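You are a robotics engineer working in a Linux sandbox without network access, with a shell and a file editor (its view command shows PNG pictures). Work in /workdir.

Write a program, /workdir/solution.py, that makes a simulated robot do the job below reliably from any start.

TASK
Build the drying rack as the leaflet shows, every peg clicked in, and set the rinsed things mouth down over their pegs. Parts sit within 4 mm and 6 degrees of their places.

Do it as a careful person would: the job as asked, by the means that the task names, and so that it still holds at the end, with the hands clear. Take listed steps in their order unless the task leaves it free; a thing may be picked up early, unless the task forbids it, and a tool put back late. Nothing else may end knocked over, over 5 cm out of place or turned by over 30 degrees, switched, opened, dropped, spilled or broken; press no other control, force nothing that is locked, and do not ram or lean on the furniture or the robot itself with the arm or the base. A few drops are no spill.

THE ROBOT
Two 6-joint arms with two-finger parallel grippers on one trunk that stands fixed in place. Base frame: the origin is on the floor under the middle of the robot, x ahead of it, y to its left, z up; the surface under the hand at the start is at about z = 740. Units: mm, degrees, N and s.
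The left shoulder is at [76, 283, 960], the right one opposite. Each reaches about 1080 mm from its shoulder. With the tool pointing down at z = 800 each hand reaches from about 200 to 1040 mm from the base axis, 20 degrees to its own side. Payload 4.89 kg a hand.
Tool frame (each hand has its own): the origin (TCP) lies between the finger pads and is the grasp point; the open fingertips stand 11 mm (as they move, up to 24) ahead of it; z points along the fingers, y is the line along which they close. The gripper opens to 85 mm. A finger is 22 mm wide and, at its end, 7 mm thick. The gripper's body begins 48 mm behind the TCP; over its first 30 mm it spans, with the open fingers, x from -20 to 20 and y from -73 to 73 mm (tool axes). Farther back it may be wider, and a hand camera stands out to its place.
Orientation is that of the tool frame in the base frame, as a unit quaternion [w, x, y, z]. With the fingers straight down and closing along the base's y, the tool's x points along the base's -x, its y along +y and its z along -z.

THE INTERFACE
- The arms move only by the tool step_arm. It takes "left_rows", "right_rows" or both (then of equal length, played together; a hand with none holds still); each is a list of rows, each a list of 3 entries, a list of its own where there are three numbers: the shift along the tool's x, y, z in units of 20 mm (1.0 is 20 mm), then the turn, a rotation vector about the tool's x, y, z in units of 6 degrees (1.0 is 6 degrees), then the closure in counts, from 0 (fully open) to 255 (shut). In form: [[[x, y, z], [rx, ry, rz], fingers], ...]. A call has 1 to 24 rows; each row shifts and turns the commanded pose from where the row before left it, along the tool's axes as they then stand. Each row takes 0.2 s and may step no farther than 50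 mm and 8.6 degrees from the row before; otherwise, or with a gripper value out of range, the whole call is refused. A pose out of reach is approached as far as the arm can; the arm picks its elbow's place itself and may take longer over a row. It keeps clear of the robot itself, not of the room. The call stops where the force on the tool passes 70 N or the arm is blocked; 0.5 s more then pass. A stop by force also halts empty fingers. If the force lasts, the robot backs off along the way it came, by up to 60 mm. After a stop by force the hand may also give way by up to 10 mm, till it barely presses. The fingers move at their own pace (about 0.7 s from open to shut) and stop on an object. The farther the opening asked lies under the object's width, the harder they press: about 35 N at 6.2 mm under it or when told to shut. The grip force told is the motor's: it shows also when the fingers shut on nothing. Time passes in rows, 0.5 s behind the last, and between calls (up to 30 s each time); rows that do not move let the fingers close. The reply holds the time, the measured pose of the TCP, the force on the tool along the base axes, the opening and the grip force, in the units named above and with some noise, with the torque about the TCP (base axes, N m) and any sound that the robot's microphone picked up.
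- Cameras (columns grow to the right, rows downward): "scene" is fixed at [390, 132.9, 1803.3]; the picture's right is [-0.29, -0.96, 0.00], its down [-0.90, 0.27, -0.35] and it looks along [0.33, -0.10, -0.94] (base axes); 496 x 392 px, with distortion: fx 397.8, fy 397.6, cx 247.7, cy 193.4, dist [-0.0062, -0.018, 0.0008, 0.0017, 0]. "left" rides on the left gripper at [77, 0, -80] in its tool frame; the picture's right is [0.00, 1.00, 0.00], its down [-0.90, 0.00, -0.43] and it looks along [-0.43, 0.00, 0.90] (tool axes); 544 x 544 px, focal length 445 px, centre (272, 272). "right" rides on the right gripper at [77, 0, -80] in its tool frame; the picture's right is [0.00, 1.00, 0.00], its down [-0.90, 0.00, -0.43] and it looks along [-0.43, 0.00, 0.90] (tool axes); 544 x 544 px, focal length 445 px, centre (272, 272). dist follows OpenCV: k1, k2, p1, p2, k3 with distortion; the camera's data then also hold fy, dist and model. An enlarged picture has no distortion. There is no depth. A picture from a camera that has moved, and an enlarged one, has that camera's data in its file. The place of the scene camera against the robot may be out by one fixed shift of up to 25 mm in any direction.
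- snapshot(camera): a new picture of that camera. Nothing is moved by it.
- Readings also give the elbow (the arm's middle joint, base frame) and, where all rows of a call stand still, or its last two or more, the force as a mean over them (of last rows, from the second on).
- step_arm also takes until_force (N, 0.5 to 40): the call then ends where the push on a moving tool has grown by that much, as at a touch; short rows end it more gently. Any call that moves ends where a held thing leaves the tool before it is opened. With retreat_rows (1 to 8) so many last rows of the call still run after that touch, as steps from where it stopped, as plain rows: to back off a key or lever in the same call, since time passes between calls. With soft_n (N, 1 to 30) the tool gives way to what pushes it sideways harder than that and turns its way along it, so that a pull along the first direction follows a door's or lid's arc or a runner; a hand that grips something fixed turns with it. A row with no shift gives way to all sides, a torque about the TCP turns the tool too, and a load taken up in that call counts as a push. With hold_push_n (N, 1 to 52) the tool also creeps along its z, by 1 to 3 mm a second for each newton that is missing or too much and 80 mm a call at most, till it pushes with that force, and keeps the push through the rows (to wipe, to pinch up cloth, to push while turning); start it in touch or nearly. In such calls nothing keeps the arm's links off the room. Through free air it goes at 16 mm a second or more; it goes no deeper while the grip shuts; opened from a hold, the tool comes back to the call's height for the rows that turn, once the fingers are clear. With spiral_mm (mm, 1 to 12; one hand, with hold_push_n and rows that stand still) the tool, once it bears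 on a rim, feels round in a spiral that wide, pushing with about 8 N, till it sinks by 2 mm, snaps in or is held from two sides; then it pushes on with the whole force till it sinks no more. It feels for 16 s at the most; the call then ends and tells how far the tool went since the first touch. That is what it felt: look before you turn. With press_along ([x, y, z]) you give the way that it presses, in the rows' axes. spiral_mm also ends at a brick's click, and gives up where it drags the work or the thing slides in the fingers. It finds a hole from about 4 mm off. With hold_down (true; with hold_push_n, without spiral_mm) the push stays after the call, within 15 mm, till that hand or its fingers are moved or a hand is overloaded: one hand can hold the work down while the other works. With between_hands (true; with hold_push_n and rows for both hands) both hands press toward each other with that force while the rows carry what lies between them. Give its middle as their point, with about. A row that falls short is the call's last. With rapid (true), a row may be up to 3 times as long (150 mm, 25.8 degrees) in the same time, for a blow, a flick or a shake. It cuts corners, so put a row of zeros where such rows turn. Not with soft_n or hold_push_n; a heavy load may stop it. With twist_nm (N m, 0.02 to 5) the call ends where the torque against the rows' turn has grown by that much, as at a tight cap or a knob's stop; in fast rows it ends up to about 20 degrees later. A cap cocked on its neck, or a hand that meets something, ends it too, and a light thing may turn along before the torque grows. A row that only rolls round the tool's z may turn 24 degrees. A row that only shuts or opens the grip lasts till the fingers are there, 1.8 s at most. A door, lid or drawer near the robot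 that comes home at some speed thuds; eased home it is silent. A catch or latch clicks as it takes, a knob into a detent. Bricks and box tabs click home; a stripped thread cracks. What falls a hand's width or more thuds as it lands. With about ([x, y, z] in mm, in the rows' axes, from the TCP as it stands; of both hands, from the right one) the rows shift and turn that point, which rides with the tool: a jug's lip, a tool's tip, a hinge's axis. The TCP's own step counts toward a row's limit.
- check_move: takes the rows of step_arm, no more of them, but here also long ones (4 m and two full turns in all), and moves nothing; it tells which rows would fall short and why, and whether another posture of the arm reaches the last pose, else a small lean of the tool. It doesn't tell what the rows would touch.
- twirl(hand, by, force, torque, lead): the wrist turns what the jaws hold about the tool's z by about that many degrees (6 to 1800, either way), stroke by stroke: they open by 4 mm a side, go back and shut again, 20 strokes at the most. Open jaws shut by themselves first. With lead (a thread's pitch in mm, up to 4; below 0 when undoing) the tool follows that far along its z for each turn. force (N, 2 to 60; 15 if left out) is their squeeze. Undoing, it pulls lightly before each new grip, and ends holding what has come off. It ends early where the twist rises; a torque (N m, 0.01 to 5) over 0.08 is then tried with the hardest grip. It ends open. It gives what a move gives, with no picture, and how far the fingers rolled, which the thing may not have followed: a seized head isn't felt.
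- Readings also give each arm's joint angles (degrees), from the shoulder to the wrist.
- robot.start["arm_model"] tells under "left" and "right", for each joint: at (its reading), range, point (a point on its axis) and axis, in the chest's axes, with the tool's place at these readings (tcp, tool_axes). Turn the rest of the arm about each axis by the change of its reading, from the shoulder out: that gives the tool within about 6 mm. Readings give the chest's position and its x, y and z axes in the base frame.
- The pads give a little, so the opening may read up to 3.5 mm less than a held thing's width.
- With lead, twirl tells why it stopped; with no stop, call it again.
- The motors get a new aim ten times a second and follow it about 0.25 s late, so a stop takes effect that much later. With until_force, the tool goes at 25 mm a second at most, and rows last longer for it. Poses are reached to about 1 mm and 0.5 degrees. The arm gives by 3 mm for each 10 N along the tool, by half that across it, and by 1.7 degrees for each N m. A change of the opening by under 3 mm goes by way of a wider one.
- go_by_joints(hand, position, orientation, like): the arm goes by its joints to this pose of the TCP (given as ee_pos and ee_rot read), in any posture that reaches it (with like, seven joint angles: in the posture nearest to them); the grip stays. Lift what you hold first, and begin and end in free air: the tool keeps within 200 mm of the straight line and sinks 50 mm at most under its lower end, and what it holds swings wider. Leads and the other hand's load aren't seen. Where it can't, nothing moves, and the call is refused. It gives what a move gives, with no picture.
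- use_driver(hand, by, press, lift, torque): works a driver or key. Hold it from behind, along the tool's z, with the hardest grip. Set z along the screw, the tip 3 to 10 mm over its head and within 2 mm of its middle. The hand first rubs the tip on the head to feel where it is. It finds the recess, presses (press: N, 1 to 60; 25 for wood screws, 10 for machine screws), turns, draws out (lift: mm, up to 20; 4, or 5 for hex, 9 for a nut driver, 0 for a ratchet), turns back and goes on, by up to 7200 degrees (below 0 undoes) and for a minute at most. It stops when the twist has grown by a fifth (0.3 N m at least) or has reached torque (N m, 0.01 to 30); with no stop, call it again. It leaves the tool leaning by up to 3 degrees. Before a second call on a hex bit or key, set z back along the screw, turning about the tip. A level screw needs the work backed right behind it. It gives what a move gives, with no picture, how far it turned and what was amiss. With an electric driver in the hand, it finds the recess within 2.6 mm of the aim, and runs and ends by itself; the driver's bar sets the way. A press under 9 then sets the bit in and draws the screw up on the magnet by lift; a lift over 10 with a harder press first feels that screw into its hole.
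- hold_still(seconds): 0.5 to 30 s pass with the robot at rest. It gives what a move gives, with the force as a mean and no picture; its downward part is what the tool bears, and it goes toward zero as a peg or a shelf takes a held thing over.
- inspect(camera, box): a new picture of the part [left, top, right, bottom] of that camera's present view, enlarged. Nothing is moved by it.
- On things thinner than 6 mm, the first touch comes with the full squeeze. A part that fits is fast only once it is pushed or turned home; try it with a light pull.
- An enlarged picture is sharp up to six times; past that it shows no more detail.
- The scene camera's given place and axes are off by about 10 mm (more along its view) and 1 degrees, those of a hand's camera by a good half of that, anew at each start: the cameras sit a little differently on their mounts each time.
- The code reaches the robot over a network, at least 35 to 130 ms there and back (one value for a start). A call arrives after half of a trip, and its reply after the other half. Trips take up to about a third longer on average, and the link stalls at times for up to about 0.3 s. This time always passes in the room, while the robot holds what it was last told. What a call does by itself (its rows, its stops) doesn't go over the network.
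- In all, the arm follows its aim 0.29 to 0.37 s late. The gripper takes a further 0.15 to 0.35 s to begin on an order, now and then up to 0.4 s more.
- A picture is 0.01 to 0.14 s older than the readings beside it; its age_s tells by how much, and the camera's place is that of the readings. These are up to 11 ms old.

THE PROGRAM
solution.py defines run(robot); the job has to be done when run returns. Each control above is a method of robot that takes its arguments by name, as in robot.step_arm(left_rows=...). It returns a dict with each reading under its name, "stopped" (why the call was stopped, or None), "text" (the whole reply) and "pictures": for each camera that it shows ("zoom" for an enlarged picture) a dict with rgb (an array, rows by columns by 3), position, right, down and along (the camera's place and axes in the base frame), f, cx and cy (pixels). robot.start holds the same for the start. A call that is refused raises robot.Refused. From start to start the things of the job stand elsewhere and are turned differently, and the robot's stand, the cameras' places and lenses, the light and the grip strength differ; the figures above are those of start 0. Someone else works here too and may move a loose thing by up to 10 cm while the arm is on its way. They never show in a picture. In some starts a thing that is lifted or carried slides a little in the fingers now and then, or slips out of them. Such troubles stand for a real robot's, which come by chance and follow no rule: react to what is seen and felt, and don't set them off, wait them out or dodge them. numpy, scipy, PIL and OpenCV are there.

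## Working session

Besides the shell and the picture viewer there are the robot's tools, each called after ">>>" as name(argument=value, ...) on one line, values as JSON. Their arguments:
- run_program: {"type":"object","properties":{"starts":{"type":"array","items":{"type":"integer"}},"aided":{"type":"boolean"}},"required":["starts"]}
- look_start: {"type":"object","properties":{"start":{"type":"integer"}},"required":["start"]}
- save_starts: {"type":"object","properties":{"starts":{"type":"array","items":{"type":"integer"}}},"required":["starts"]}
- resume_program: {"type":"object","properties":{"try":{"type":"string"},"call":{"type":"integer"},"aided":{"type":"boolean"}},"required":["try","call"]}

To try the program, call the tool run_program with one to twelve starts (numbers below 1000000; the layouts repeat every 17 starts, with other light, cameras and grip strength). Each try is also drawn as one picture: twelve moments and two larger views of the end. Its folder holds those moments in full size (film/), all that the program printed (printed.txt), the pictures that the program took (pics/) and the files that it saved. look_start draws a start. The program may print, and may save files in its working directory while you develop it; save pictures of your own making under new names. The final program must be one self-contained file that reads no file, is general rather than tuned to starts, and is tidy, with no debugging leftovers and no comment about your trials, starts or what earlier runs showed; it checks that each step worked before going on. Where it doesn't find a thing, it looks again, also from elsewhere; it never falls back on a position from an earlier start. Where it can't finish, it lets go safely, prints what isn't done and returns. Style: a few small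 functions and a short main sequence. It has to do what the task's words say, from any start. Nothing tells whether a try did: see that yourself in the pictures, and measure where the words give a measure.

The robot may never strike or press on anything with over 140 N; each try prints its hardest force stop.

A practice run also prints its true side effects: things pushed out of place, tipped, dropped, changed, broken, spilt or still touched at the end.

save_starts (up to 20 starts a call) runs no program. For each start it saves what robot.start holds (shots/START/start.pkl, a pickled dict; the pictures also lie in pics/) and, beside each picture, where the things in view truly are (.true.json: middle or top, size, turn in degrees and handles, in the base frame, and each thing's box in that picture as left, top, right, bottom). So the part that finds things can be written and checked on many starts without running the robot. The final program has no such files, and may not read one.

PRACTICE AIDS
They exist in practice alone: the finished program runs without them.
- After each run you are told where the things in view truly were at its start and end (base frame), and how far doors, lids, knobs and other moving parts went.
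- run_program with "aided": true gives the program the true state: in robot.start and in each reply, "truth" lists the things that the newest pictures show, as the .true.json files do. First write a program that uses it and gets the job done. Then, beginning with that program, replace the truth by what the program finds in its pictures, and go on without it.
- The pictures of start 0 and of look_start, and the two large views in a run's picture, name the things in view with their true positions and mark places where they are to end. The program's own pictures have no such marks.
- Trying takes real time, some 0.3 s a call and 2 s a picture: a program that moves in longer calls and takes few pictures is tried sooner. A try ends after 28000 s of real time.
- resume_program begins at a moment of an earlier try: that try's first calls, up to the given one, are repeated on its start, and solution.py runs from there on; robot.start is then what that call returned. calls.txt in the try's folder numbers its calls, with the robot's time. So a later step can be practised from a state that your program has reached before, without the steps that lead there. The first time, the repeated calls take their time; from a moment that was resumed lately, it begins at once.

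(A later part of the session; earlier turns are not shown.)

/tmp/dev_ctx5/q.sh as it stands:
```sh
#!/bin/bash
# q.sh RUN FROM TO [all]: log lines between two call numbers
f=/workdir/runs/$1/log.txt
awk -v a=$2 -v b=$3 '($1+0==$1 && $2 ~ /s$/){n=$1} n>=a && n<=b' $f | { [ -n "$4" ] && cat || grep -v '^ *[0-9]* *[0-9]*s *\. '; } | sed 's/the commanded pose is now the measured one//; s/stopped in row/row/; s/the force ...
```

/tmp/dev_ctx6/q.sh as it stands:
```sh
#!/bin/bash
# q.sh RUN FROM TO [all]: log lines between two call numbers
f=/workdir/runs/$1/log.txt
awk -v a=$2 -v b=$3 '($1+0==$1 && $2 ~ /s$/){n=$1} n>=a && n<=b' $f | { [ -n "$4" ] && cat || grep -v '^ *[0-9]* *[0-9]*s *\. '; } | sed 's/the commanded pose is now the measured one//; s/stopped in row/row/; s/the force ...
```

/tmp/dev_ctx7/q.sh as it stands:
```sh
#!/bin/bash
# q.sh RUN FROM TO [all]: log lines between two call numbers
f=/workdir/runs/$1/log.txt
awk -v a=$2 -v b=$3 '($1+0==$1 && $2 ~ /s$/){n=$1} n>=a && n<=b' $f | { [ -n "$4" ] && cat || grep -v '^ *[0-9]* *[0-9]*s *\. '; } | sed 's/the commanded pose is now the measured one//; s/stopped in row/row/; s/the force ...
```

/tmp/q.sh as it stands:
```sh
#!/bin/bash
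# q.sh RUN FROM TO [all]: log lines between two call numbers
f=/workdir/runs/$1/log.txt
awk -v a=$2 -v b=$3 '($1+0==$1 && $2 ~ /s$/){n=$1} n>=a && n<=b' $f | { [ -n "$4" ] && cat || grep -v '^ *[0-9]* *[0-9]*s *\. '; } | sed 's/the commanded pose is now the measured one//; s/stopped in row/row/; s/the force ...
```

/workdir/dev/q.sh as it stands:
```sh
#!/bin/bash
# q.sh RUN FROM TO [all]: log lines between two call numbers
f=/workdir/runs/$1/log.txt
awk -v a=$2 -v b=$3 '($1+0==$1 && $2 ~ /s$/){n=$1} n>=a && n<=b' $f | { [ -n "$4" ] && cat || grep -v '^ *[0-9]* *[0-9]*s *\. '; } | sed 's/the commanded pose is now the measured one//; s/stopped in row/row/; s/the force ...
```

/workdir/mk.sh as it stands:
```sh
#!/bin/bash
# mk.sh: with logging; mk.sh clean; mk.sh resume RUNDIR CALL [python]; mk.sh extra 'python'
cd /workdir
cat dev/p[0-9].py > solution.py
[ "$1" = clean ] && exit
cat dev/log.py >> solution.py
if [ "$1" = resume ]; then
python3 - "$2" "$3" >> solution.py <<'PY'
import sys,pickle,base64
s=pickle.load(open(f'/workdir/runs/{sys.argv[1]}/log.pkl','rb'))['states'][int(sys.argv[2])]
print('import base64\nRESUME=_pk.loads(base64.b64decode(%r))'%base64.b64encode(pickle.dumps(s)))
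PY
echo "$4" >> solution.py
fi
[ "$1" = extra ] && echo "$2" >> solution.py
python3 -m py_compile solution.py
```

>>> run_program(starts=[81,72,73,74,75,76,77], aided=true)

```text
start 81: the program ran to its end; ended at 2176 s after 1124 calls; force stops 0; side effects: none; picture: runs/032_start81/film.png
truly, at the start (base frame, mm): drip tray middle [615.0, 12.0, 748.0], turned -90.0 degrees; peg deck middle [503.0, 337.0, 765.0], turned -14.0 degrees; rinsed bottle middle [395.0, -133.0, 780.0], turned 16.0 degrees; rinsed bottle middle [730.0, -470.0, 780.0], turned 177.0 degrees; rinsed bottle middle [517.0, -115.0, 757.0], turned 9.0 degrees; rinsed bottle middle [467.0, -302.0, 780.0], turned -14.0 degrees; measuring cup middle [640.0, -253.0, 765.0], turned -106.0 degrees; yellow funnel middle [840.0, -247.0, 768.0], turned -89.0 degrees; lens pot middle [727.0, -262.0, 762.0], turned -61.0 degrees; tall peg middle [826.0, 301.0, 771.0], turned -79.0 degrees; tall peg middle [750.0, 506.0, 771.0], turned 58.0 degrees; tall peg middle [814.0, 440.0, 771.0], turned -37.0 degrees; tall peg middle [738.0, 330.0, 764.0], turned -102.0 degrees; short peg middle [791.0, 275.0, 747.0], turned -97.0 degrees; short peg middle [508.0, 124.0, 756.0], turned -146.0 degrees; short peg middle [839.0, 369.0, 756.0], turned -180.0 degrees
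truly, at the end (base frame, mm): drip tray middle [615.0, 12.0, 748.0], turned -90.0 degrees; peg deck middle [615.0, 13.0, 763.0], turned -89.0 degrees; rinsed bottle middle [660.0, -16.0, 804.0], turned 175.0 degrees; rinsed bottle middle [659.0, 44.0, 804.0], turned 29.0 degrees; rinsed bottle middle [659.0, -76.0, 804.0], turned -158.0 degrees; rinsed bottle middle [659.0, 104.0, 804.0], turned 107.0 degrees; measuring cup middle [574.0, 92.0, 781.0], turned -6.0 degrees; yellow funnel middle [575.0, 13.0, 788.0], turned -98.0 degrees; lens pot middle [576.0, -68.0, 778.0], turned -59.0 degrees; tall peg middle [659.0, -16.0, 783.0], turned -99.0 degrees; tall peg middle [658.0, 104.0, 783.0], turned 18.0 degrees; tall peg middle [659.0, 43.0, 783.0], turned -66.0 degrees; tall peg middle [660.0, -76.0, 783.0], turned -149.0 degrees; short peg middle [574.0, 93.0, 768.0], turned -166.0 degrees; face cloth middle [558.0, -758.0, 759.0], its own corners [[604.0, -859.0, 743.0], [611.0, -722.0, 746.0], [521.0, -630.0, 743.0], [481.0, -810.0, 744.0]], 32% lying open; job tray middle [636.0, 317.0, 749.0], turned -102.0 degrees
Trouble: stopped in row 7 (left hand): the held thing left the tool; the commanded pose is now the measured one.
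Trouble: stopped in row 15 (left hand): the held thing left the tool; the commanded pose is now the measured one.
Trouble: the bottle does not go over its peg.

start 72: the program ran to its end; ended at 1476 s after 813 calls; force stops 0; side effects: none; picture: runs/032_start72/film.png
truly, at the start (base frame, mm): drip tray middle [477.0, -132.0, 748.0], turned -2.0 degrees; peg deck middle [562.0, 240.0, 765.0], turned 159.0 degrees; rinsed bottle middle [683.0, -341.0, 784.0], turned 52.0 degrees; rinsed bottle middle [740.0, -321.0, 784.0], turned -5.0 degrees; rinsed bottle middle [688.0, -493.0, 784.0], turned 1.0 degrees; rinsed bottle middle [666.0, -422.0, 784.0], turned 92.0 degrees; measuring cup middle [481.0, -290.0, 761.0], turned -74.0 degrees; yellow funnel middle [961.0, -438.0, 768.0], turned 55.0 degrees; lens pot middle [602.0, -424.0, 762.0], turned -98.0 degrees; tall peg middle [842.0, 330.0, 771.0], turned 23.0 degrees; tall peg middle [596.0, 103.0, 775.0], turned -159.0 degrees; tall peg middle [829.0, 117.0, 771.0], turned -44.0 degrees; tall peg middle [534.0, 83.0, 775.0], turned 129.0 degrees; short peg middle [893.0, 224.0, 756.0], turned -58.0 degrees; short peg middle [710.0, 350.0, 756.0], turned -43.0 degrees; short peg middle [714.0, -114.0, 756.0], turned -150.0 degrees
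truly, at the end (base frame, mm): drip tray middle [477.0, -135.0, 748.0], turned -2.0 degrees; peg deck middle [478.0, -136.0, 763.0], turned -2.0 degrees; rinsed bottle middle [449.0, -92.0, 804.0], turned 170.0 degrees; rinsed bottle middle [569.0, -96.0, 804.0], turned -114.0 degrees; rinsed bottle middle [509.0, -93.0, 804.0], turned -151.0 degrees; rinsed bottle middle [388.0, -90.0, 804.0], turned 88.0 degrees; measuring cup middle [394.0, -173.0, 781.0], turned -74.0 degrees; yellow funnel middle [477.0, -177.0, 788.0], turned -144.0 degrees; lens pot middle [555.0, -179.0, 778.0], turned -61.0 degrees; tall peg middle [569.0, -96.0, 783.0], turned -6.0 degrees; tall peg middle [449.0, -92.0, 783.0], turned -179.0 degrees; tall peg middle [509.0, -93.0, 783.0], turned -14.0 degrees; tall peg middle [389.0, -90.0, 783.0], turned 109.0 degrees; short peg middle [396.0, -174.0, 768.0], turned -101.0 degrees; job tray middle [685.0, -413.0, 746.0], turned -78.0 degrees
Trouble: stopped in row 17 (left hand): the held thing left the tool; the commanded pose is now the measured one.

start 73: the program ran to its end; ended at 1392 s after 788 calls; force stops 0; side effects: none; picture: runs/032_start73/film.png
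truly, at the start (base frame, mm): drip tray middle [615.0, 12.0, 748.0], turned -90.0 degrees; peg deck middle [570.0, 446.0, 765.0], turned 108.0 degrees; rinsed bottle middle [645.0, -248.0, 784.0], turned 75.0 degrees; rinsed bottle middle [803.0, -300.0, 780.0], turned 119.0 degrees; rinsed bottle middle [717.0, -381.0, 780.0], turned -65.0 degrees; measuring cup middle [398.0, -291.0, 761.0], turned -4.0 degrees; yellow funnel middle [429.0, -3.0, 768.0], turned -97.0 degrees; lens pot middle [448.0, -231.0, 758.0], turned 83.0 degrees; tall peg middle [758.0, 477.0, 771.0], turned -38.0 degrees; tall peg middle [721.0, 115.0, 771.0], turned -140.0 degrees; tall peg middle [812.0, 262.0, 771.0], turned -7.0 degrees; tall peg middle [474.0, 83.0, 771.0], turned -71.0 degrees; short peg middle [609.0, 247.0, 760.0], turned 57.0 degrees; short peg middle [592.0, 176.0, 747.0], turned 157.0 degrees; short peg middle [565.0, 247.0, 760.0], turned -105.0 degrees; job tray middle [618.0, 330.0, 749.0], turned -104.0 degrees
truly, at the end (base frame, mm): drip tray middle [616.0, 11.0, 748.0], turned -90.0 degrees; peg deck middle [617.0, 9.0, 763.0], turned -90.0 degrees; rinsed bottle middle [662.0, 39.0, 804.0], turned 144.0 degrees; rinsed bottle middle [662.0, -82.0, 804.0], turned 121.0 degrees; rinsed bottle middle [660.0, 99.0, 804.0], turned -112.0 degrees; rinsed bottle middle [661.0, -21.0, 804.0], turned -85.0 degrees; measuring cup middle [577.0, 89.0, 781.0], turned 74.0 degrees; yellow funnel middle [576.0, 9.0, 788.0], turned -97.0 degrees; lens pot middle [576.0, -72.0, 778.0], turned -23.0 degrees; tall peg middle [661.0, -21.0, 783.0], turned -88.0 degrees; tall peg middle [661.0, 39.0, 783.0], turned -150.0 degrees; tall peg middle [661.0, -81.0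, 783.0], turned -26.0 degrees; tall peg middle [661.0, 99.0, 783.0], turned -72.0 degrees; short peg middle [577.0, -71.0, 768.0], turned 122.0 degrees; short peg middle [577.0, 89.0, 768.0], turned -125.0 degrees; face cloth middle [558.0, -758.0, 759.0], its own corners [[604.0, -859.0, 743.0], [611.0, -722.0, 746.0], [521.0, -630.0, 743.0], [481.0, -810.0, 744.0]], 32% lying open
Trouble: the fingers did not close on the thing.

start 74: the program ran to its end; ended at 1411 s after 781 calls; force stops 0; side effects: none; picture: runs/032_start74/film.png
truly, at the start (base frame, mm): drip tray middle [615.0, -38.0, 748.0], turned -90.0 degrees; peg deck middle [586.0, 322.0, 764.0], turned -76.0 degrees; rinsed bottle middle [560.0, -408.0, 784.0], turned 173.0 degrees; rinsed bottle middle [817.0, -387.0, 780.0], turned -42.0 degrees; rinsed bottle middle [539.0, -289.0, 784.0], turned -134.0 degrees; rinsed bottle middle [739.0, -303.0, 784.0], turned -148.0 degrees; measuring cup middle [631.0, -304.0, 765.0], turned 117.0 degrees; yellow funnel middle [464.0, -393.0, 768.0], turned 66.0 degrees; lens pot middle [411.0, -277.0, 758.0], turned -55.0 degrees; tall peg middle [797.0, 224.0, 771.0], turned -160.0 degrees; tall peg middle [531.0, 179.0, 753.0], turned 64.0 degrees; tall peg middle [788.0, 429.0, 771.0], turned -26.0 degrees; tall peg middle [837.0, 276.0, 771.0], turned 112.0 degrees; short peg middle [786.0, 389.0, 756.0], turned 65.0 degrees; short peg middle [781.0, 311.0, 756.0], turned -65.0 degrees; short peg middle [461.0, 67.0, 756.0], turned 62.0 degrees
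truly, at the end (base frame, mm): drip tray middle [616.0, -38.0, 748.0], turned -90.0 degrees; peg deck middle [615.0, -38.0, 763.0], turned -90.0 degrees; rinsed bottle middle [659.0, -9.0, 804.0], turned 28.0 degrees; rinsed bottle middle [658.0, -129.0, 804.0], turned -108.0 degrees; rinsed bottle middle [661.0, 51.0, 804.0], turned 11.0 degrees; rinsed bottle middle [659.0, -69.0, 804.0], turned 7.0 degrees; measuring cup middle [574.0, 42.0, 781.0], turned 128.0 degrees; yellow funnel middle [575.0, -38.0, 788.0], turned 105.0 degrees; lens pot middle [574.0, -117.0, 778.0], turned 115.0 degrees; tall peg middle [660.0, -9.0, 783.0], turned 170.0 degrees; tall peg middle [659.0, -129.0, 783.0], turned -137.0 degrees; tall peg middle [660.0, 51.0, 783.0], turned -56.0 degrees; tall peg middle [659.0, -69.0, 783.0], turned 82.0 degrees; short peg middle [575.0, -118.0, 768.0], turned 21.0 degrees; short peg middle [575.0, -38.0, 768.0], turned -95.0 degrees; short peg middle [576.0, 42.0, 768.0], turned 72.0 degrees
Trouble: stopped in row 3 (left hand): the held thing left the tool; the commanded pose is now the measured one.

start 75: the program ran to its end; ended at 1279 s after 722 calls; force stops 0; side effects: none; picture: runs/032_start75/film.png
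truly, at the start (base frame, mm): drip tray middle [665.0, -138.0, 748.0], turned -90.0 degrees; peg deck middle [585.0, 226.0, 765.0], turned -27.0 degrees; rinsed bottle middle [663.0, -568.0, 780.0], turned 61.0 degrees; rinsed bottle middle [492.0, -167.0, 780.0], turned -123.0 degrees; rinsed bottle middle [847.0, -578.0, 780.0], turned -19.0 degrees; rinsed bottle middle [875.0, -439.0, 780.0], turned -66.0 degrees; measuring cup middle [406.0, -328.0, 761.0], turned -28.0 degrees; yellow funnel middle [516.0, -313.0, 768.0], turned 23.0 degrees; lens pot middle [601.0, -425.0, 762.0], turned -167.0 degrees; tall peg middle [751.0, 350.0, 771.0], turned -12.0 degrees; tall peg middle [895.0, 178.0, 771.0], turned -137.0 degrees; tall peg middle [820.0, 176.0, 771.0], turned 91.0 degrees; tall peg middle [539.0, -4.0, 771.0], turned -128.0 degrees; short peg middle [867.0, 310.0, 756.0], turned -26.0 degrees; short peg middle [769.0, -83.0, 756.0], turned 29.0 degrees; short peg middle [877.0, 124.0, 756.0], turned 112.0 degrees
truly, at the end (base frame, mm): drip tray middle [666.0, -139.0, 748.0], turned -90.0 degrees; peg deck middle [664.0, -140.0, 763.0], turned -90.0 degrees; rinsed bottle middle [707.0, -111.0, 804.0], turned 129.0 degrees; rinsed bottle middle [709.0, -49.0, 804.0], turned 13.0 degrees; rinsed bottle middle [707.0, -170.0, 804.0], turned 30.0 degrees; rinsed bottle middle [707.0, -231.0, 804.0], turned 86.0 degrees; measuring cup middle [623.0, -60.0, 781.0], turned 77.0 degrees; yellow funnel middle [624.0, -139.0, 788.0], turned 33.0 degrees; lens pot middle [623.0, -220.0, 778.0], turned 37.0 degrees; tall peg middle [708.0, -110.0, 783.0], turned -53.0 degrees; tall peg middle [708.0, -230.0, 783.0], turned -168.0 degrees; tall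 peg middle [708.0, -170.0, 783.0], turned 70.0 degrees; tall peg middle [709.0, -50.0, 783.0], turned -138.0 degrees; short peg middle [625.0, -60.0, 768.0], turned 39.0 degrees; job tray middle [685.0, -413.0, 746.0], turned 0.0 degrees

start 76: the program ran to its end; ended at 1283 s after 732 calls; force stops 0; side effects: none; picture: runs/032_start76/film.png
truly, at the start (base frame, mm): drip tray middle [615.0, -88.0, 748.0], turned -90.0 degrees; peg deck middle [618.0, 349.0, 765.0], turned 86.0 degrees; rinsed bottle middle [416.0, -217.0, 780.0], turned -44.0 degrees; rinsed bottle middle [803.0, -396.0, 780.0], turned -125.0 degrees; rinsed bottle middle [565.0, -389.0, 784.0], turned 67.0 degrees; rinsed bottle middle [604.0, -286.0, 784.0], turned -136.0 degrees; measuring cup middle [482.0, -92.0, 761.0], turned -163.0 degrees; yellow funnel middle [489.0, -481.0, 772.0], turned -159.0 degrees; lens pot middle [661.0, -360.0, 762.0], turned 99.0 degrees; tall peg middle [833.0, 275.0, 749.0], turned 48.0 degrees; tall peg middle [788.0, 398.0, 771.0], turned 9.0 degrees; tall peg middle [827.0, 364.0, 771.0], turned -81.0 degrees; tall peg middle [824.0, 244.0, 771.0], turned 94.0 degrees; short peg middle [841.0, 326.0, 756.0], turned 63.0 degrees; short peg middle [722.0, 44.0, 756.0], turned -100.0 degrees; short peg middle [807.0, 156.0, 756.0], turned 28.0 degrees
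truly, at the end (base frame, mm): drip tray middle [615.0, -88.0, 748.0], turned -90.0 degrees; peg deck middle [616.0, -86.0, 763.0], turned -90.0 degrees; rinsed bottle middle [660.0, 5.0, 804.0], turned 103.0 degrees; rinsed bottle middle [661.0, -176.0, 804.0], turned -25.0 degrees; rinsed bottle middle [659.0, -55.0, 804.0], turned 142.0 degrees; rinsed bottle middle [661.0, -116.0, 804.0], turned -5.0 degrees; measuring cup middle [577.0, -5.0, 781.0], turned -117.0 degrees; yellow funnel middle [575.0, -88.0, 788.0], turned -108.0 degrees; lens pot middle [577.0, -166.0, 778.0], turned -43.0 degrees; tall peg middle [660.0, -176.0, 783.0], turned -2.0 degrees; tall peg middle [660.0, 4.0, 783.0], turned -11.0 degrees; tall peg middle [660.0, -116.0, 783.0], turned -121.0 degrees; tall peg middle [660.0, -56.0, 783.0], turned 65.0 degrees; short peg middle [576.0, -6.0, 768.0], turned -62.0 degrees; job tray middle [569.0, -379.0, 746.0], turned -80.0 degrees; face cloth middle [558.0, -858.0, 759.0], its own corners [[604.0, -958.0, 743.0], [611.0, -822.0, 746.0], [521.0, -730.0, 743.0], [482.0, -910.0, 744.0]], 32% lying open

start 77: the program ran to its end; ended at 1402 s after 769 calls; force stops 0; side effects: none; picture: runs/032_start77/film.png
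truly, at the start (base frame, mm): drip tray middle [665.0, -38.0, 748.0], turned -90.0 degrees; peg deck middle [569.0, 295.0, 765.0], turned -27.0 degrees; rinsed bottle middle [446.0, -299.0, 780.0], turned 168.0 degrees; rinsed bottle middle [722.0, -269.0, 784.0], turned 5.0 degrees; rinsed bottle middle [645.0, -345.0, 784.0], turned -172.0 degrees; rinsed bottle middle [892.0, -351.0, 780.0], turned 174.0 degrees; measuring cup middle [677.0, -497.0, 761.0], turned -56.0 degrees; yellow funnel middle [491.0, -218.0, 768.0], turned 168.0 degrees; lens pot middle [451.0, -35.0, 758.0], turned -42.0 degrees; tall peg middle [789.0, 231.0, 764.0], turned -103.0 degrees; tall peg middle [874.0, 343.0, 771.0], turned 129.0 degrees; tall peg middle [497.0, 36.0, 771.0], turned 63.0 degrees; tall peg middle [556.0, 26.0, 771.0], turned 122.0 degrees; short peg middle [783.0, 370.0, 751.0], turned 175.0 degrees; short peg middle [771.0, 465.0, 756.0], turned 54.0 degrees; short peg middle [769.0, -85.0, 756.0], turned 37.0 degrees
truly, at the end (base frame, mm): drip tray middle [666.0, -38.0, 748.0], turned -90.0 degrees; peg deck middle [666.0, -37.0, 763.0], turned -90.0 degrees; rinsed bottle middle [710.0, 53.0, 804.0], turned -97.0 degrees; rinsed bottle middle [709.0, -66.0, 804.0], turned -146.0 degrees; rinsed bottle middle [709.0, -6.0, 804.0], turned 22.0 degrees; rinsed bottle middle [710.0, -127.0, 804.0], turned 86.0 degrees; measuring cup middle [624.0, 43.0, 781.0], turned -74.0 degrees; yellow funnel middle [625.0, -37.0, 788.0], turned -179.0 degrees; lens pot middle [625.0, -116.0, 778.0], turned 112.0 degrees; tall peg middle [710.0, -127.0, 783.0], turned -49.0 degrees; tall peg middle [710.0, -67.0, 783.0], turned 99.0 degrees; tall peg middle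 [710.0, 54.0, 783.0], turned 73.0 degrees; tall peg middle [710.0, -7.0, 783.0], turned 132.0 degrees; short peg middle [626.0, -116.0, 768.0], turned 5.0 degrees; short peg middle [626.0, -37.0, 768.0], turned 14.0 degrees; short peg middle [626.0, 43.0, 768.0], turned 57.0 degrees
```

```bash
cd /workdir; python3 dev/score.py 032; grep -n "!!" runs/032_*/log.txt | cut -c1-220
```

```text
032_start72 14 t0.9 t1.0 t0.4 t1.2 B1.6 B1.0 B0.4 B1.2 s0.9 s0.7 s0.9 C2.8 F1.1 P1.8
032_start73 14 t0.1 t0.1 t0.1 t0.1 B0.9 B1.0 B0.1 B1.4 s0.1 s0.0 s0.1 C0.1 F1.0 P1.4
032_start74 14 t0.9 t1.1 t0.8 t0.9 B1.7 B0.8 B0.8 B0.9 s0.6 s0.2 s0.5 C1.5 F0.2 P1.0
032_start75 14 t0.6 t0.2 t0.2 t0.4 B1.3 B1.4 B0.9 B1.0 s0.7 s0.2 s0.9 C1.3 F0.8 P0.7
032_start76 14 t0.2 t0.1 t0.1 t0.2 B0.9 B1.3 B0.9 B0.8 s0.2 s0.1 s0.2 C1.6 F2.2 P0.8
032_start77 14 t1.1 t0.1 t0.1 t0.2 B0.2 B1.5 B1.4 B0.2 s0.1 s0.1 s0.9 C2.1 F1.0 P1.3
032_start81 14 t0.6 t0.5 t0.6 t0.6 B1.0 B0.7 B0.9 B1.0 s0.5 s0.4 s0.4 C0.7 F0.4 P0.7
runs/032_start72/log.txt:353: 262   464s   !! set_on_rack stopped in row 17 (left hand): the held thing left the tool; the commanded pose is now the measured one
runs/032_start72/log.txt:1171: 792  1434s    !! follow_deck the rack is not where it was
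runs/032_start73/log.txt:742: 494   866s    !! follow_deck the rack is not where it was
runs/032_start73/log.txt:821: 542   956s    !! follow_deck the rack is not where it was
runs/032_start73/log.txt:953: 621  1101s    !! take the fingers did not close on the thing
runs/032_start73/log.txt:954: 621  1101s   !! pick the fingers did not close on the thing
runs/032_start73/log.txt:1136: 762  1342s    !! follow_deck the rack is not where it was
runs/032_start74/log.txt:446: 307   554s   !! set_on_rack stopped in row 3 (left hand): the held thing left the tool; the commanded pose is now the measured one
runs/032_start81/log.txt:492: 344   638s   !! hand_over stopped in row 7 (left hand): the held thing left the tool; the commanded pose is now the measured one
runs/032_start81/log.txt:535: 401   736s    !! examine the bottle is not where it was seen
runs/032_start81/log.txt:665: 474   892s   !! hand_over stopped in row 15 (left hand): the held thing left the tool; the commanded pose is now the measured one
runs/032_start81/log.txt:706: 531   994s    !! examine the bottle is not where it was seen
runs/032_start81/log.txt:845: 617  1219s    !! lower_onto_peg the bottle does not go over its peg
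runs/032_start81/log.txt:846: 617  1219s   !! set_on_rack the bottle does not go over its peg
```

```bash
cd /workdir; W=220 dev/q.sh 032_start81 560 720 | head -150
```

```text
 561  1084s       rated 0.42 bottle [629.7  17.1 775.5] tilt 92 err [112.7 132.1  18.5] ttilt 90
 561  1084s       rated 0.40 bottle [652.7  18.1 771.4] tilt 82 err [135.7 133.1  14.4] ttilt 90
 561  1084s       rated 0.27 bottle [627.1  15.  769.1] tilt 95 err [110.1 130.   12.1] ttilt 90
 561  1084s    = ['bottle'] cpu 2.9
 561  1084s   rummage [580.1 -69.6 780. ]
 566  1101s    = ['bottle'] cpu 3.2
 566  1101s   rummage [652.1 -69.4 780. ]
 570  1112s    = ['bottle'] cpu 3.7
 570  1112s   rummage [ 446. -140.  758.]
 574  1123s       rated 1.03 bottle [ 458.2 -132.5  756.5] tilt 91 err [ 0.2  0.5 -0.5] ttilt 90
 574  1123s    = [] cpu 2.7
 574  1123s   = deck [615.8  12.5 760. ] yaw -89.8 tilt 0.0 | true [616.0, 12.0, 763.0] -90.0 0
        funnel [ 839.5 -246.1  767.4] tilt 0
        pot [ 726.3 -261.1  763.7] tilt 0
        bottle [ 467.4 -301.   780.2] tilt 180
        bottle [ 730. -469.  780.] tilt 180
        cup [ 639.1 -252.3  765.7] tilt 177
        bottle [ 516.6 -114.2  757.1] tilt 91
        bottle [ 458.2 -132.5  756.5] tilt 91
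        fix [635.1 317.6 740. ] -102
        fix [ 633.1 -267.7  740. ] 99
        fix [787.3  44.6 740. ] -97 cpu 80.3
 574  1123s  examine bottle [ 467.4 -301.   780.2]
 579  1138s      rated 1.08 bottle [ 466.9 -301.3  779.7] tilt 180 err [-0.1  0.7 -0.3] ttilt 0
 579  1138s   = bottle [ 466.9 -301.3  779.7] tilt 180 err [-0.1  0.7 -0.3] ttilt 0 rated 1.08 cpu 1.7
 579  1138s  plan 
 579  1138s   = left w15 at [ 466.9 -301.3  801.6] tilt 0 gap 51.5 cost 0 -> right w17 at [659.5 102.7 845.1] tilt 0 gap 51.5 cost 0 cpu 0.5
 579  1138s  pick 
 583  1152s      rated 1.29 bottle [ 467.2 -302.5  779.3] tilt 180 err [ 0.2 -0.5 -0.7] ttilt 0
 583  1152s   take bottle [ 466.9 -301.9  780.3] tilt 180 err [-0.1  0.1  0.3] ttilt 0
 590  1163s    = left held [-0.4  0.  22.4] ax [ 0.   0.  57.3] bottle [ 466.4 -302.4  780.4] tilt 180 err [-0.6 -0.4  0.4] ttilt 0 gap 33.6 cpu 0.0
 591  1164s  hand_over 
 595  1185s   check_hold 
 597  1185s       rated 0.73 bottle [562.  122.6 998. ] tilt 65 err [-0.  -0.4  0. ] ttilt 115
 597  1185s       rated 0.73 bottle [561.9 122.6 998.1] tilt 65 err [-0.1 -0.4  0.1] ttilt 115
 597  1185s       rated 0.69 bottle [562.7 122.6 997.8] tilt 65 err [ 0.7 -0.4 -0.2] ttilt 115
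 597  1185s       rated 0.73 bottle [561.9 122.6 998.1] tilt 65 err [-0.1 -0.4  0.1] ttilt 115
 597  1185s    = left held [-0.6  0.4 20.8] ax [-1.  -0.3 57.3] bottle [561.9 122.6 998.1] tilt 65 err [-0.1 -0.4  0.1] ttilt 115 gap 32.9 cpu 0.3
 597  1185s   take bottle [561.9 122.6 998.1] tilt 65 err [-0.1 -0.4  0.1] ttilt 115
 601  1193s    = right held [-0.5  0.  41.4] ax [  0.    0.  -57.3] bottle [562.  122.4 998.3] tilt 65 err [ 0.  -0.6  0.3] ttilt 115 gap 33.3 cpu 0.0
 601  1193s   let_go 
 604  1198s   check_hold 
 606  1198s       rated 0.75 bottle [561.8 123.  997.7] tilt 65 err [-0.2 -0.  -0.3] ttilt 115
 606  1198s       rated 0.75 bottle [561.8 122.9 997.7] tilt 65 err [-0.2 -0.1 -0.3] ttilt 115
 606  1198s       rated 0.77 bottle [562.4 123.3 997.4] tilt 66 err [ 0.4  0.3 -0.6] ttilt 115
 606  1198s       rated 0.77 bottle [562.4 123.3 997.4] tilt 66 err [ 0.4  0.3 -0.6] ttilt 115
 606  1198s    = right held [-0.   0.3 42.6] ax [  0.3   0.3 -57.3] bottle [562.4 123.3 997.4] tilt 66 err [ 0.4  0.3 -0.6] ttilt 115 gap 33.3 cpu 0.3
 608  1208s  set_on_rack 
 610  1211s   follow_deck 
 610  1211s    = deck [616.  13. 760.] yaw -89.7 tilt 0.0 | true [616.0, 12.0, 763.0] -90.0 0 cpu 0.1
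 610  1211s   check_hold 
 611  1211s       rated 0.64 bottle [660.1 102.3 925.1] tilt 1 err [ 2.1  1.3 -2.9] ttilt 176
 611  1211s       rated 0.64 bottle [660.1 102.3 925.2] tilt 1 err [ 2.1  1.3 -2.8] ttilt 176
 611  1211s       rated 0.64 bottle [660.  102.3 925.2] tilt 1 err [ 2.   1.3 -2.8] ttilt 176
 611  1211s       rated 0.64 bottle [660.  102.3 925.2] tilt 1 err [ 2.   1.3 -2.8] ttilt 176
 611  1211s    = right held [-0.   0.3 44.7] ax [  0.3   0.3 -57.3] bottle [660.1 102.3 925.2] tilt 1 err [ 2.1  1.3 -2.8] ttilt 176 gap 33.3 cpu 0.3
 615  1216s   lower_onto_peg seat [660.  102.8 848.4]
 616  1217s      > right {'until_force': 3} [659.9 102.5 895.2] F [ 0.7 -0.8  0.7] gap 33.3 | row 1 (right hand): touch; the commanded pose now lies on the row's line, as far along as the tool got
 617  1219s      > right {'until_force': 5} [660.5 102.8 893.7] F [0.8 0.4 0.8] gap 33.3 | row 1 (right hand): touch; the commanded pose now lies on the row's line, as far along as the tool got
 617  1219s    !! lower_onto_peg the bottle does not go over its peg
 617  1219s   !! set_on_rack the bottle does not go over its peg
 617  1219s  free_hands 
 617  1219s   put_down 
 622  1228s      > right {'until_force': 2.5} [420.5  19.1 822. ] F [-0.8 -0.2  0.5] gap 33.3 | row 1 (right hand): touch; the commanded pose now lies on the row's line, as far along as the tool got
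 622  1228s    let_go 
 626  1236s  survey 
 675  1289s      rated 1.02 funnel [ 839.8 -246.1  767.1] tilt 0 err [-0.2  0.9 -0.9] ttilt 0
 675  1289s      rated 0.78 pot [ 726.4 -260.9  763.5] tilt 0 err [-0.6  1.1  1.5] ttilt 0
 675  1289s      rated 0.11 bottle [654.5  95.2 788.3] tilt 22 err [238.5  80.2   8.3] ttilt 180
 675  1289s      rated 0.54 bottle [ 730.2 -469.   779.6] tilt 180 err [ 0.2  1.  -0.4] ttilt 0
 675  1289s      rated 0.22 bottle [415.4  15.4 780.4] tilt 176 err [-0.6  0.4  0.4] ttilt 180
 675  1289s   examine bottle [415.4  15.4 780.4]
 679  1327s       rated 1.10 bottle [415.2  15.2 779.7] tilt 0 err [-0.8  0.2 -0.3] ttilt 180
 679  1327s    = bottle [415.2  15.2 779.7] tilt 0 err [-0.8  0.2 -0.3] ttilt 180 rated 1.10 cpu 2.2
 679  1327s      rated 0.12 bottle [ 636.1 -250.1  783.3] tilt 171 err [ 119.1 -135.1   26.3] ttilt 90
 679  1327s      rated 0.11 bottle [ 522.4 -645.9  777.5] tilt 174 err [-207.6 -175.9   -2.5] ttilt 0
 679  1327s      rated 0.86 cup [ 639.7 -252.1  765.4] tilt 180 no truth
 679  1327s      rated 0.29 cup [ 706.9 -680.4  759.4] tilt 168 no truth
 679  1327s      rated 0.23 cup [665.  119.2 775.7] tilt 155 no truth
 679  1327s      rated 0.16 cup [674.6 -98.4 779.4] tilt 180 no truth
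 679  1327s      rated 0.16 cup [685.2  73.5 777.3] tilt 160 no truth
 679  1327s      rated 0.12 cup [ 439.7 -113.8  772. ] tilt 180 no truth
 679  1327s      rated 0.12 cup [548.6 120.1 782.6] tilt 174 no truth
 679  1327s   rummage [ 686. -688.  758.]
 684  1349s    = ['bottle'] cpu 4.2
 684  1349s   rummage [ 510. -108.  758.]
 688  1361s       rated 0.97 bottle [ 516.8 -114.3  757.2] tilt 91 err [-0.2  0.7  0.2] ttilt 90
 688  1361s    = ['bottle'] cpu 4.4
 688  1361s   rummage [ 518. -648.  758.]
 693  1377s    = ['bottle'] cpu 4.3
 693  1377s   rummage [ 446. -140.  758.]
 697  1389s       rated 1.02 bottle [ 458.3 -132.6  757.3] tilt 91 err [0.3 0.4 0.3] ttilt 90
 697  1389s    = [] cpu 4.7
 697  1389s   = deck [615.9  12.6 760. ] yaw -89.8 tilt 0.0 | true [616.0, 12.0, 763.0] -90.0 0
        funnel [ 839.8 -246.1  767.1] tilt 0
        pot [ 726.4 -260.9  763.5] tilt 0
        bottle [ 730.2 -469.   779.6] tilt 180
        bottle [415.2  15.2 779.7] tilt 0
        cup [ 639.7 -252.1  765.4] tilt 180
        bottle [ 516.8 -114.3  757.2] tilt 91
        bottle [ 458.3 -132.6  757.3] tilt 91
        fix [635.2 317.8 740. ] -102
        fix [ 633.3 -267.5  740. ] 99
        fix [787.5  44.9 740. ] -97 cpu 72.6
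 697  1389s  examine bottle [415.2  15.2 779.7]
 703  1411s      rated 1.11 bottle [415.3  15.2 779.9] tilt 0 err [-0.7  0.2 -0.1] ttilt 180
 703  1411s   = bottle [415.3  15.2 779.9] tilt 0 err [-0.7  0.2 -0.1] ttilt 180 rated 1.11 cpu 2.3
 703  1411s  plan 
 703  1411s   = left w18 at [415.3  15.2 821.3] tilt 0 gap 51.5 cost 0 -> left w18 at [659.5 102.8 845.1] tilt 0 gap 51.5 cost 0 cpu 1.4
 703  1411s  pick 
 705  1419s      rated 1.00 bottle [417.3  14.2 772.6] tilt 0 err [ 1.3 -0.8 -7.4] ttilt 180
 705  1419s   take bottle [415.3  15.2 779.9] tilt 0 err [-0.7  0.2 -0.1] ttilt 180
 711  1429s    = left held [ 0.7  0.  42.2] ax [  0.    0.  -57.3] bottle [414.9  14.6 779.9] tilt 0 err [-0.1 -0.4 -0.1] ttilt 179 gap 33.5 cpu 0.0
 712  1430s  set_on_rack 
 714  1434s   follow_deck 
 714  1434s    = deck [615.8  12.2 760. ] yaw -89.7 tilt 0.0 | true [616.0, 12.0, 763.0] -90.0 0 cpu 0.2
 714  1434s   check_hold 
 715  1434s       rated 0.98 bottle [661.7 103.2 930.3] tilt 0 err [-0.3  0.2 -0.7] ttilt 179
 715  1434s       rated 0.98 bottle [661.7 103.2 930.3] tilt 0 err [-0.3  0.2 -0.7] ttilt 179
 715  1434s       rated 0.98 bottle [661.7 103.2 930.3] tilt 0 err [-0.3  0.2 -0.7] ttilt 179
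 715  1434s       rated 0.98 bottle [661.7 103.2 930.3] tilt 0 err [-0.3  0.2 -0.7] ttilt 179
 715  1434s    = left held [ 0.7 -0.  42.8] ax [  0.    0.  -57.3] bottle [661.7 103.1 930.3] tilt 0 err [-0.3  0.1 -0.7] ttilt 179 gap 33.5 cpu 0.3
 720  1440s   lower_onto_peg seat [659.9 102.2 846.6]
```

```bash
cd /workdir; W=220 dev/q.sh 032_start73 605 660 all | head -70; echo; W=220 dev/q.sh 032_start72 690 813 | grep -n -i "cup\|misfit\|follow" | head -50
```

```text
 605  1072s     . right 18 {} [558.7 106.2 912.7] F [ 0.1  0.2 -0.5] gap 85.2
 607  1072s   follow_deck 
 607  1072s    = deck [616.3   9.  760. ] yaw -89.9 tilt 0.0 | true [617.0, 9.0, 763.0] -90.0 0 cpu 0.1
 607  1072s      rated 1.00 cup [576.2  89.  781.4] tilt 0 err [-0.8 -0.   0.4] ttilt 180
 607  1072s      misfit 0.10 [-0.   0.   0.4] 0.0
 607  1072s   = cup [576.3  88.9 781. ] tilt 0 err [-0.7 -0.1  0. ] ttilt 180 cpu 0.7
 607  1072s persist install ('funnel', 5)
 607  1072s  examine funnel [428.9  -3.2 767.2]
 608  1078s     . right 24 {} [ 434.1 -512.4 1043.5] F [-0.4  0.9  0.1] gap 85.2
 609  1079s     . right 2 {} [ 429.4 -538.6 1049.5] F [ 0.1  0.  -0.1] gap 85.2
 610  1084s     . left 18 {} [440.2 -16.3 953.2] F [-0.3  0.5  0.2] gap 85.1
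 612  1087s     . left 12 {} [314.6  34.6 913.2] F [-0.6  1.1  1.1] gap 85.1
 613  1087s      rated 0.99 funnel [428.9  -3.1 768.8] tilt 0 err [-0.1 -0.1  0.8] ttilt 0
 613  1087s   = funnel [428.9  -3.1 768.8] tilt 0 err [-0.1 -0.1  0.8] ttilt 0 rated 0.99 cpu 1.9
 613  1087s  plan 
 613  1087s   = left w18 at [428.9  -3.1 802.1] tilt 0 gap 29.5 cost 0 -> left w18 at [576.3   8.9 821.3] tilt 0 gap 29.5 cost 0 cpu 0.7
 613  1087s  pick 
 614  1092s     . left 10 {} [428.5  -3.8 882. ] F [ 1.  -0.1  0.2] gap 29.6
 615  1092s      rated 0.80 funnel [428.8  -2.7 769.2] tilt 0 err [-0.2  0.3  1.2] ttilt 0
 615  1092s   take funnel [428.9  -3.  768.8] tilt 0 err [-0.1  0.   0.8] ttilt 0
 616  1096s      . left 2 {'until_force': 8} [428.4  -3.1 809.4] F [-1.1 -0.3 -0.6] gap 29.6
 617  1097s      . left 1 {'until_force': 5} [429.3  -3.2 802.7] F [ 1.  -0.6 -0.5] gap 29.6
 618  1098s      . left 1 {'until_force': 5} [429.4  -3.1 801.7] F [-0.3  0.5 -0.1] gap 29.6
 619  1099s      . left 1 {'until_force': 5} [428.3  -2.3 802.5] F [ 0.1 -0.3 -0.6] gap 29.6
 620  1100s      . left 1 {'until_force': 5} [429.2  -3.1 801.7] F [-0.5  0.8 -0.8] gap 29.6
 621  1101s      . left 1 {} [429.2  -3.1 801.7] F [-0.4 -0.2 -0.2] gap 0.0
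 621  1101s    !! take the fingers did not close on the thing
 621  1101s   !! pick the fingers did not close on the thing
 621  1101s  free_hands 
 621  1101s   let_go 
 622  1103s      . left 1 {} [429.2  -3.1 801.7] F [0.  0.  0.8] gap 15.0
 623  1104s      . left 3 {} [429.2  -3.  813.7] F [ 0.2  0.1 -0.3] gap 15.0
 624  1105s      . left 3 {} [429.   -1.7 881.7] F [-0.6  0.   0.2] gap 15.0
 625  1110s     . left 15 {} [ 430.9  538.4 1049.3] F [-0.1  0.  -0.4] gap 85.2
 625  1110s  survey 
 626  1114s     . right 18 {} [ 384.2  -99.2 1059. ] F [-1.1 -0.2  0.5] gap 85.2
 628  1116s     . right 7 {} [ 416.8 -261.2 1061.3] F [0.2 0.4 0.1] gap 85.2
 630  1118s     . right 8 {} [ 414.5 -414.4 1059.7] F [-0.7 -0.7  0.2] gap 85.2
 632  1121s     . right 8 {} [ 395.8 -601.2 1059.1] F [0.4 0.5 1. ] gap 85.2
 634  1123s     . right 6 {} [ 565.9 -570.3 1059.4] F [0.  0.2 0.5] gap 85.2
 636  1125s     . right 6 {} [ 578.2 -413.6 1059.1] F [-0.9  0.5  0.2] gap 85.2
 638  1126s     . right 6 {} [ 588.6 -258.1 1060.5] F [-0.4  0.3  0. ] gap 85.2
 640  1128s     . right 5 {} [ 553.3 -117.9 1062.1] F [-0.3 -0.2  0. ] gap 85.2
 642  1130s     . right 6 {} [ 750.8 -124.5 1058. ] F [ 0.1  0.2 -0.1] gap 85.2
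 644  1132s     . right 4 {} [ 747.7 -252.2 1061. ] F [1.  0.6 0.1] gap 85.2
 646  1133s     . right 5 {} [ 722.7 -415.8 1061.5] F [0.4 0.2 0.3] gap 85.2
 648  1135s     . right 5 {} [ 736.4 -583.2 1060.1] F [ 0.9  0.8 -0.3] gap 85.2
 650  1138s     . right 9 {} [ 430.2 -538.1 1047.3] F [-0.1  0.4 -0.3] gap 85.2
 651  1139s     . left 3 {} [ 409.3  492.8 1059.8] F [-0.9 -0.9  0.6] gap 85.2
 653  1141s     . left 8 {} [ 411.4  321.6 1061.3] F [0.4 0.3 0.6] gap 85.2
 655  1143s     . left 7 {} [ 402.6  167.7 1060.2] F [ 0.8 -0.4  0. ] gap 85.2
 657  1145s     . left 6 {} [ 411.4  -23.6 1060.9] F [ 0.7  0.  -0.2] gap 85.2
 659  1147s     . left 5 {} [ 573.4  -22.3 1060. ] F [0.  0.5 1. ] gap 85.2

10: 706  1292s   follow_deck 
22: 723  1313s   follow_deck 
25: 723  1313s      misfit 0.18 [ 0.2 -0.7  0. ] 0.0
54: 756  1382s   follow_deck 
66: 775  1405s   follow_deck 
69: 775  1405s      misfit 0.43 [-1.6 -0.1  0.6] 0.0
73: 781  1416s   follow_deck 
76: 781  1416s      misfit 0.26 [-1.   0.2  0.3] 0.0
80: 787  1425s   follow_deck 
83: 787  1425s      misfit 0.17 [0.5 0.4 0.3] 0.0
87: 792  1434s   follow_deck 
88: 792  1434s    !! follow_deck the rack is not where it was
90: 792  1434s      misfit 0.15 [0.3 0.5 0.2] 0.0
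94: 797  1443s   follow_deck 
97: 797  1443s      misfit 0.29 [0.6 0.8 0.7] 0.0
99: 797  1443s persist install ('cup', 4)
101: 802  1454s   follow_deck 
103: 802  1454s      rated 0.63 cup [ 393.9 -173.9  780.3] tilt 0 err [-0.1 -0.9 -0.7] ttilt 180
104: 802  1454s      misfit 0.56 [-2.1 -0.1 -0.7] 0.0
105: 802  1454s   = cup [ 396.  -173.8  781. ] tilt 0 err [ 2.  -0.8  0. ] ttilt 180 cpu 1.1
108: 807  1463s   follow_deck 
111: 807  1463s      misfit 0.20 [-0.2 -0.4  0.7] 0.0
115: 812  1470s   follow_deck 
118: 812  1470s      misfit 0.45 [-1.5 -0.1  1. ] 0.0
```

```bash
cd /workdir; ./mk.sh extra "DROPS={'tall peg':.25,'short peg':.3,'bottle':.35,'cup':1,'funnel':.7,'pot':.7}"; tail -2 solution.py
```

```text
    return _persist2(bench, step, *a, **k)
DROPS={'tall peg':.25,'short peg':.3,'bottle':.35,'cup':1,'funnel':.7,'pot':.7}
```

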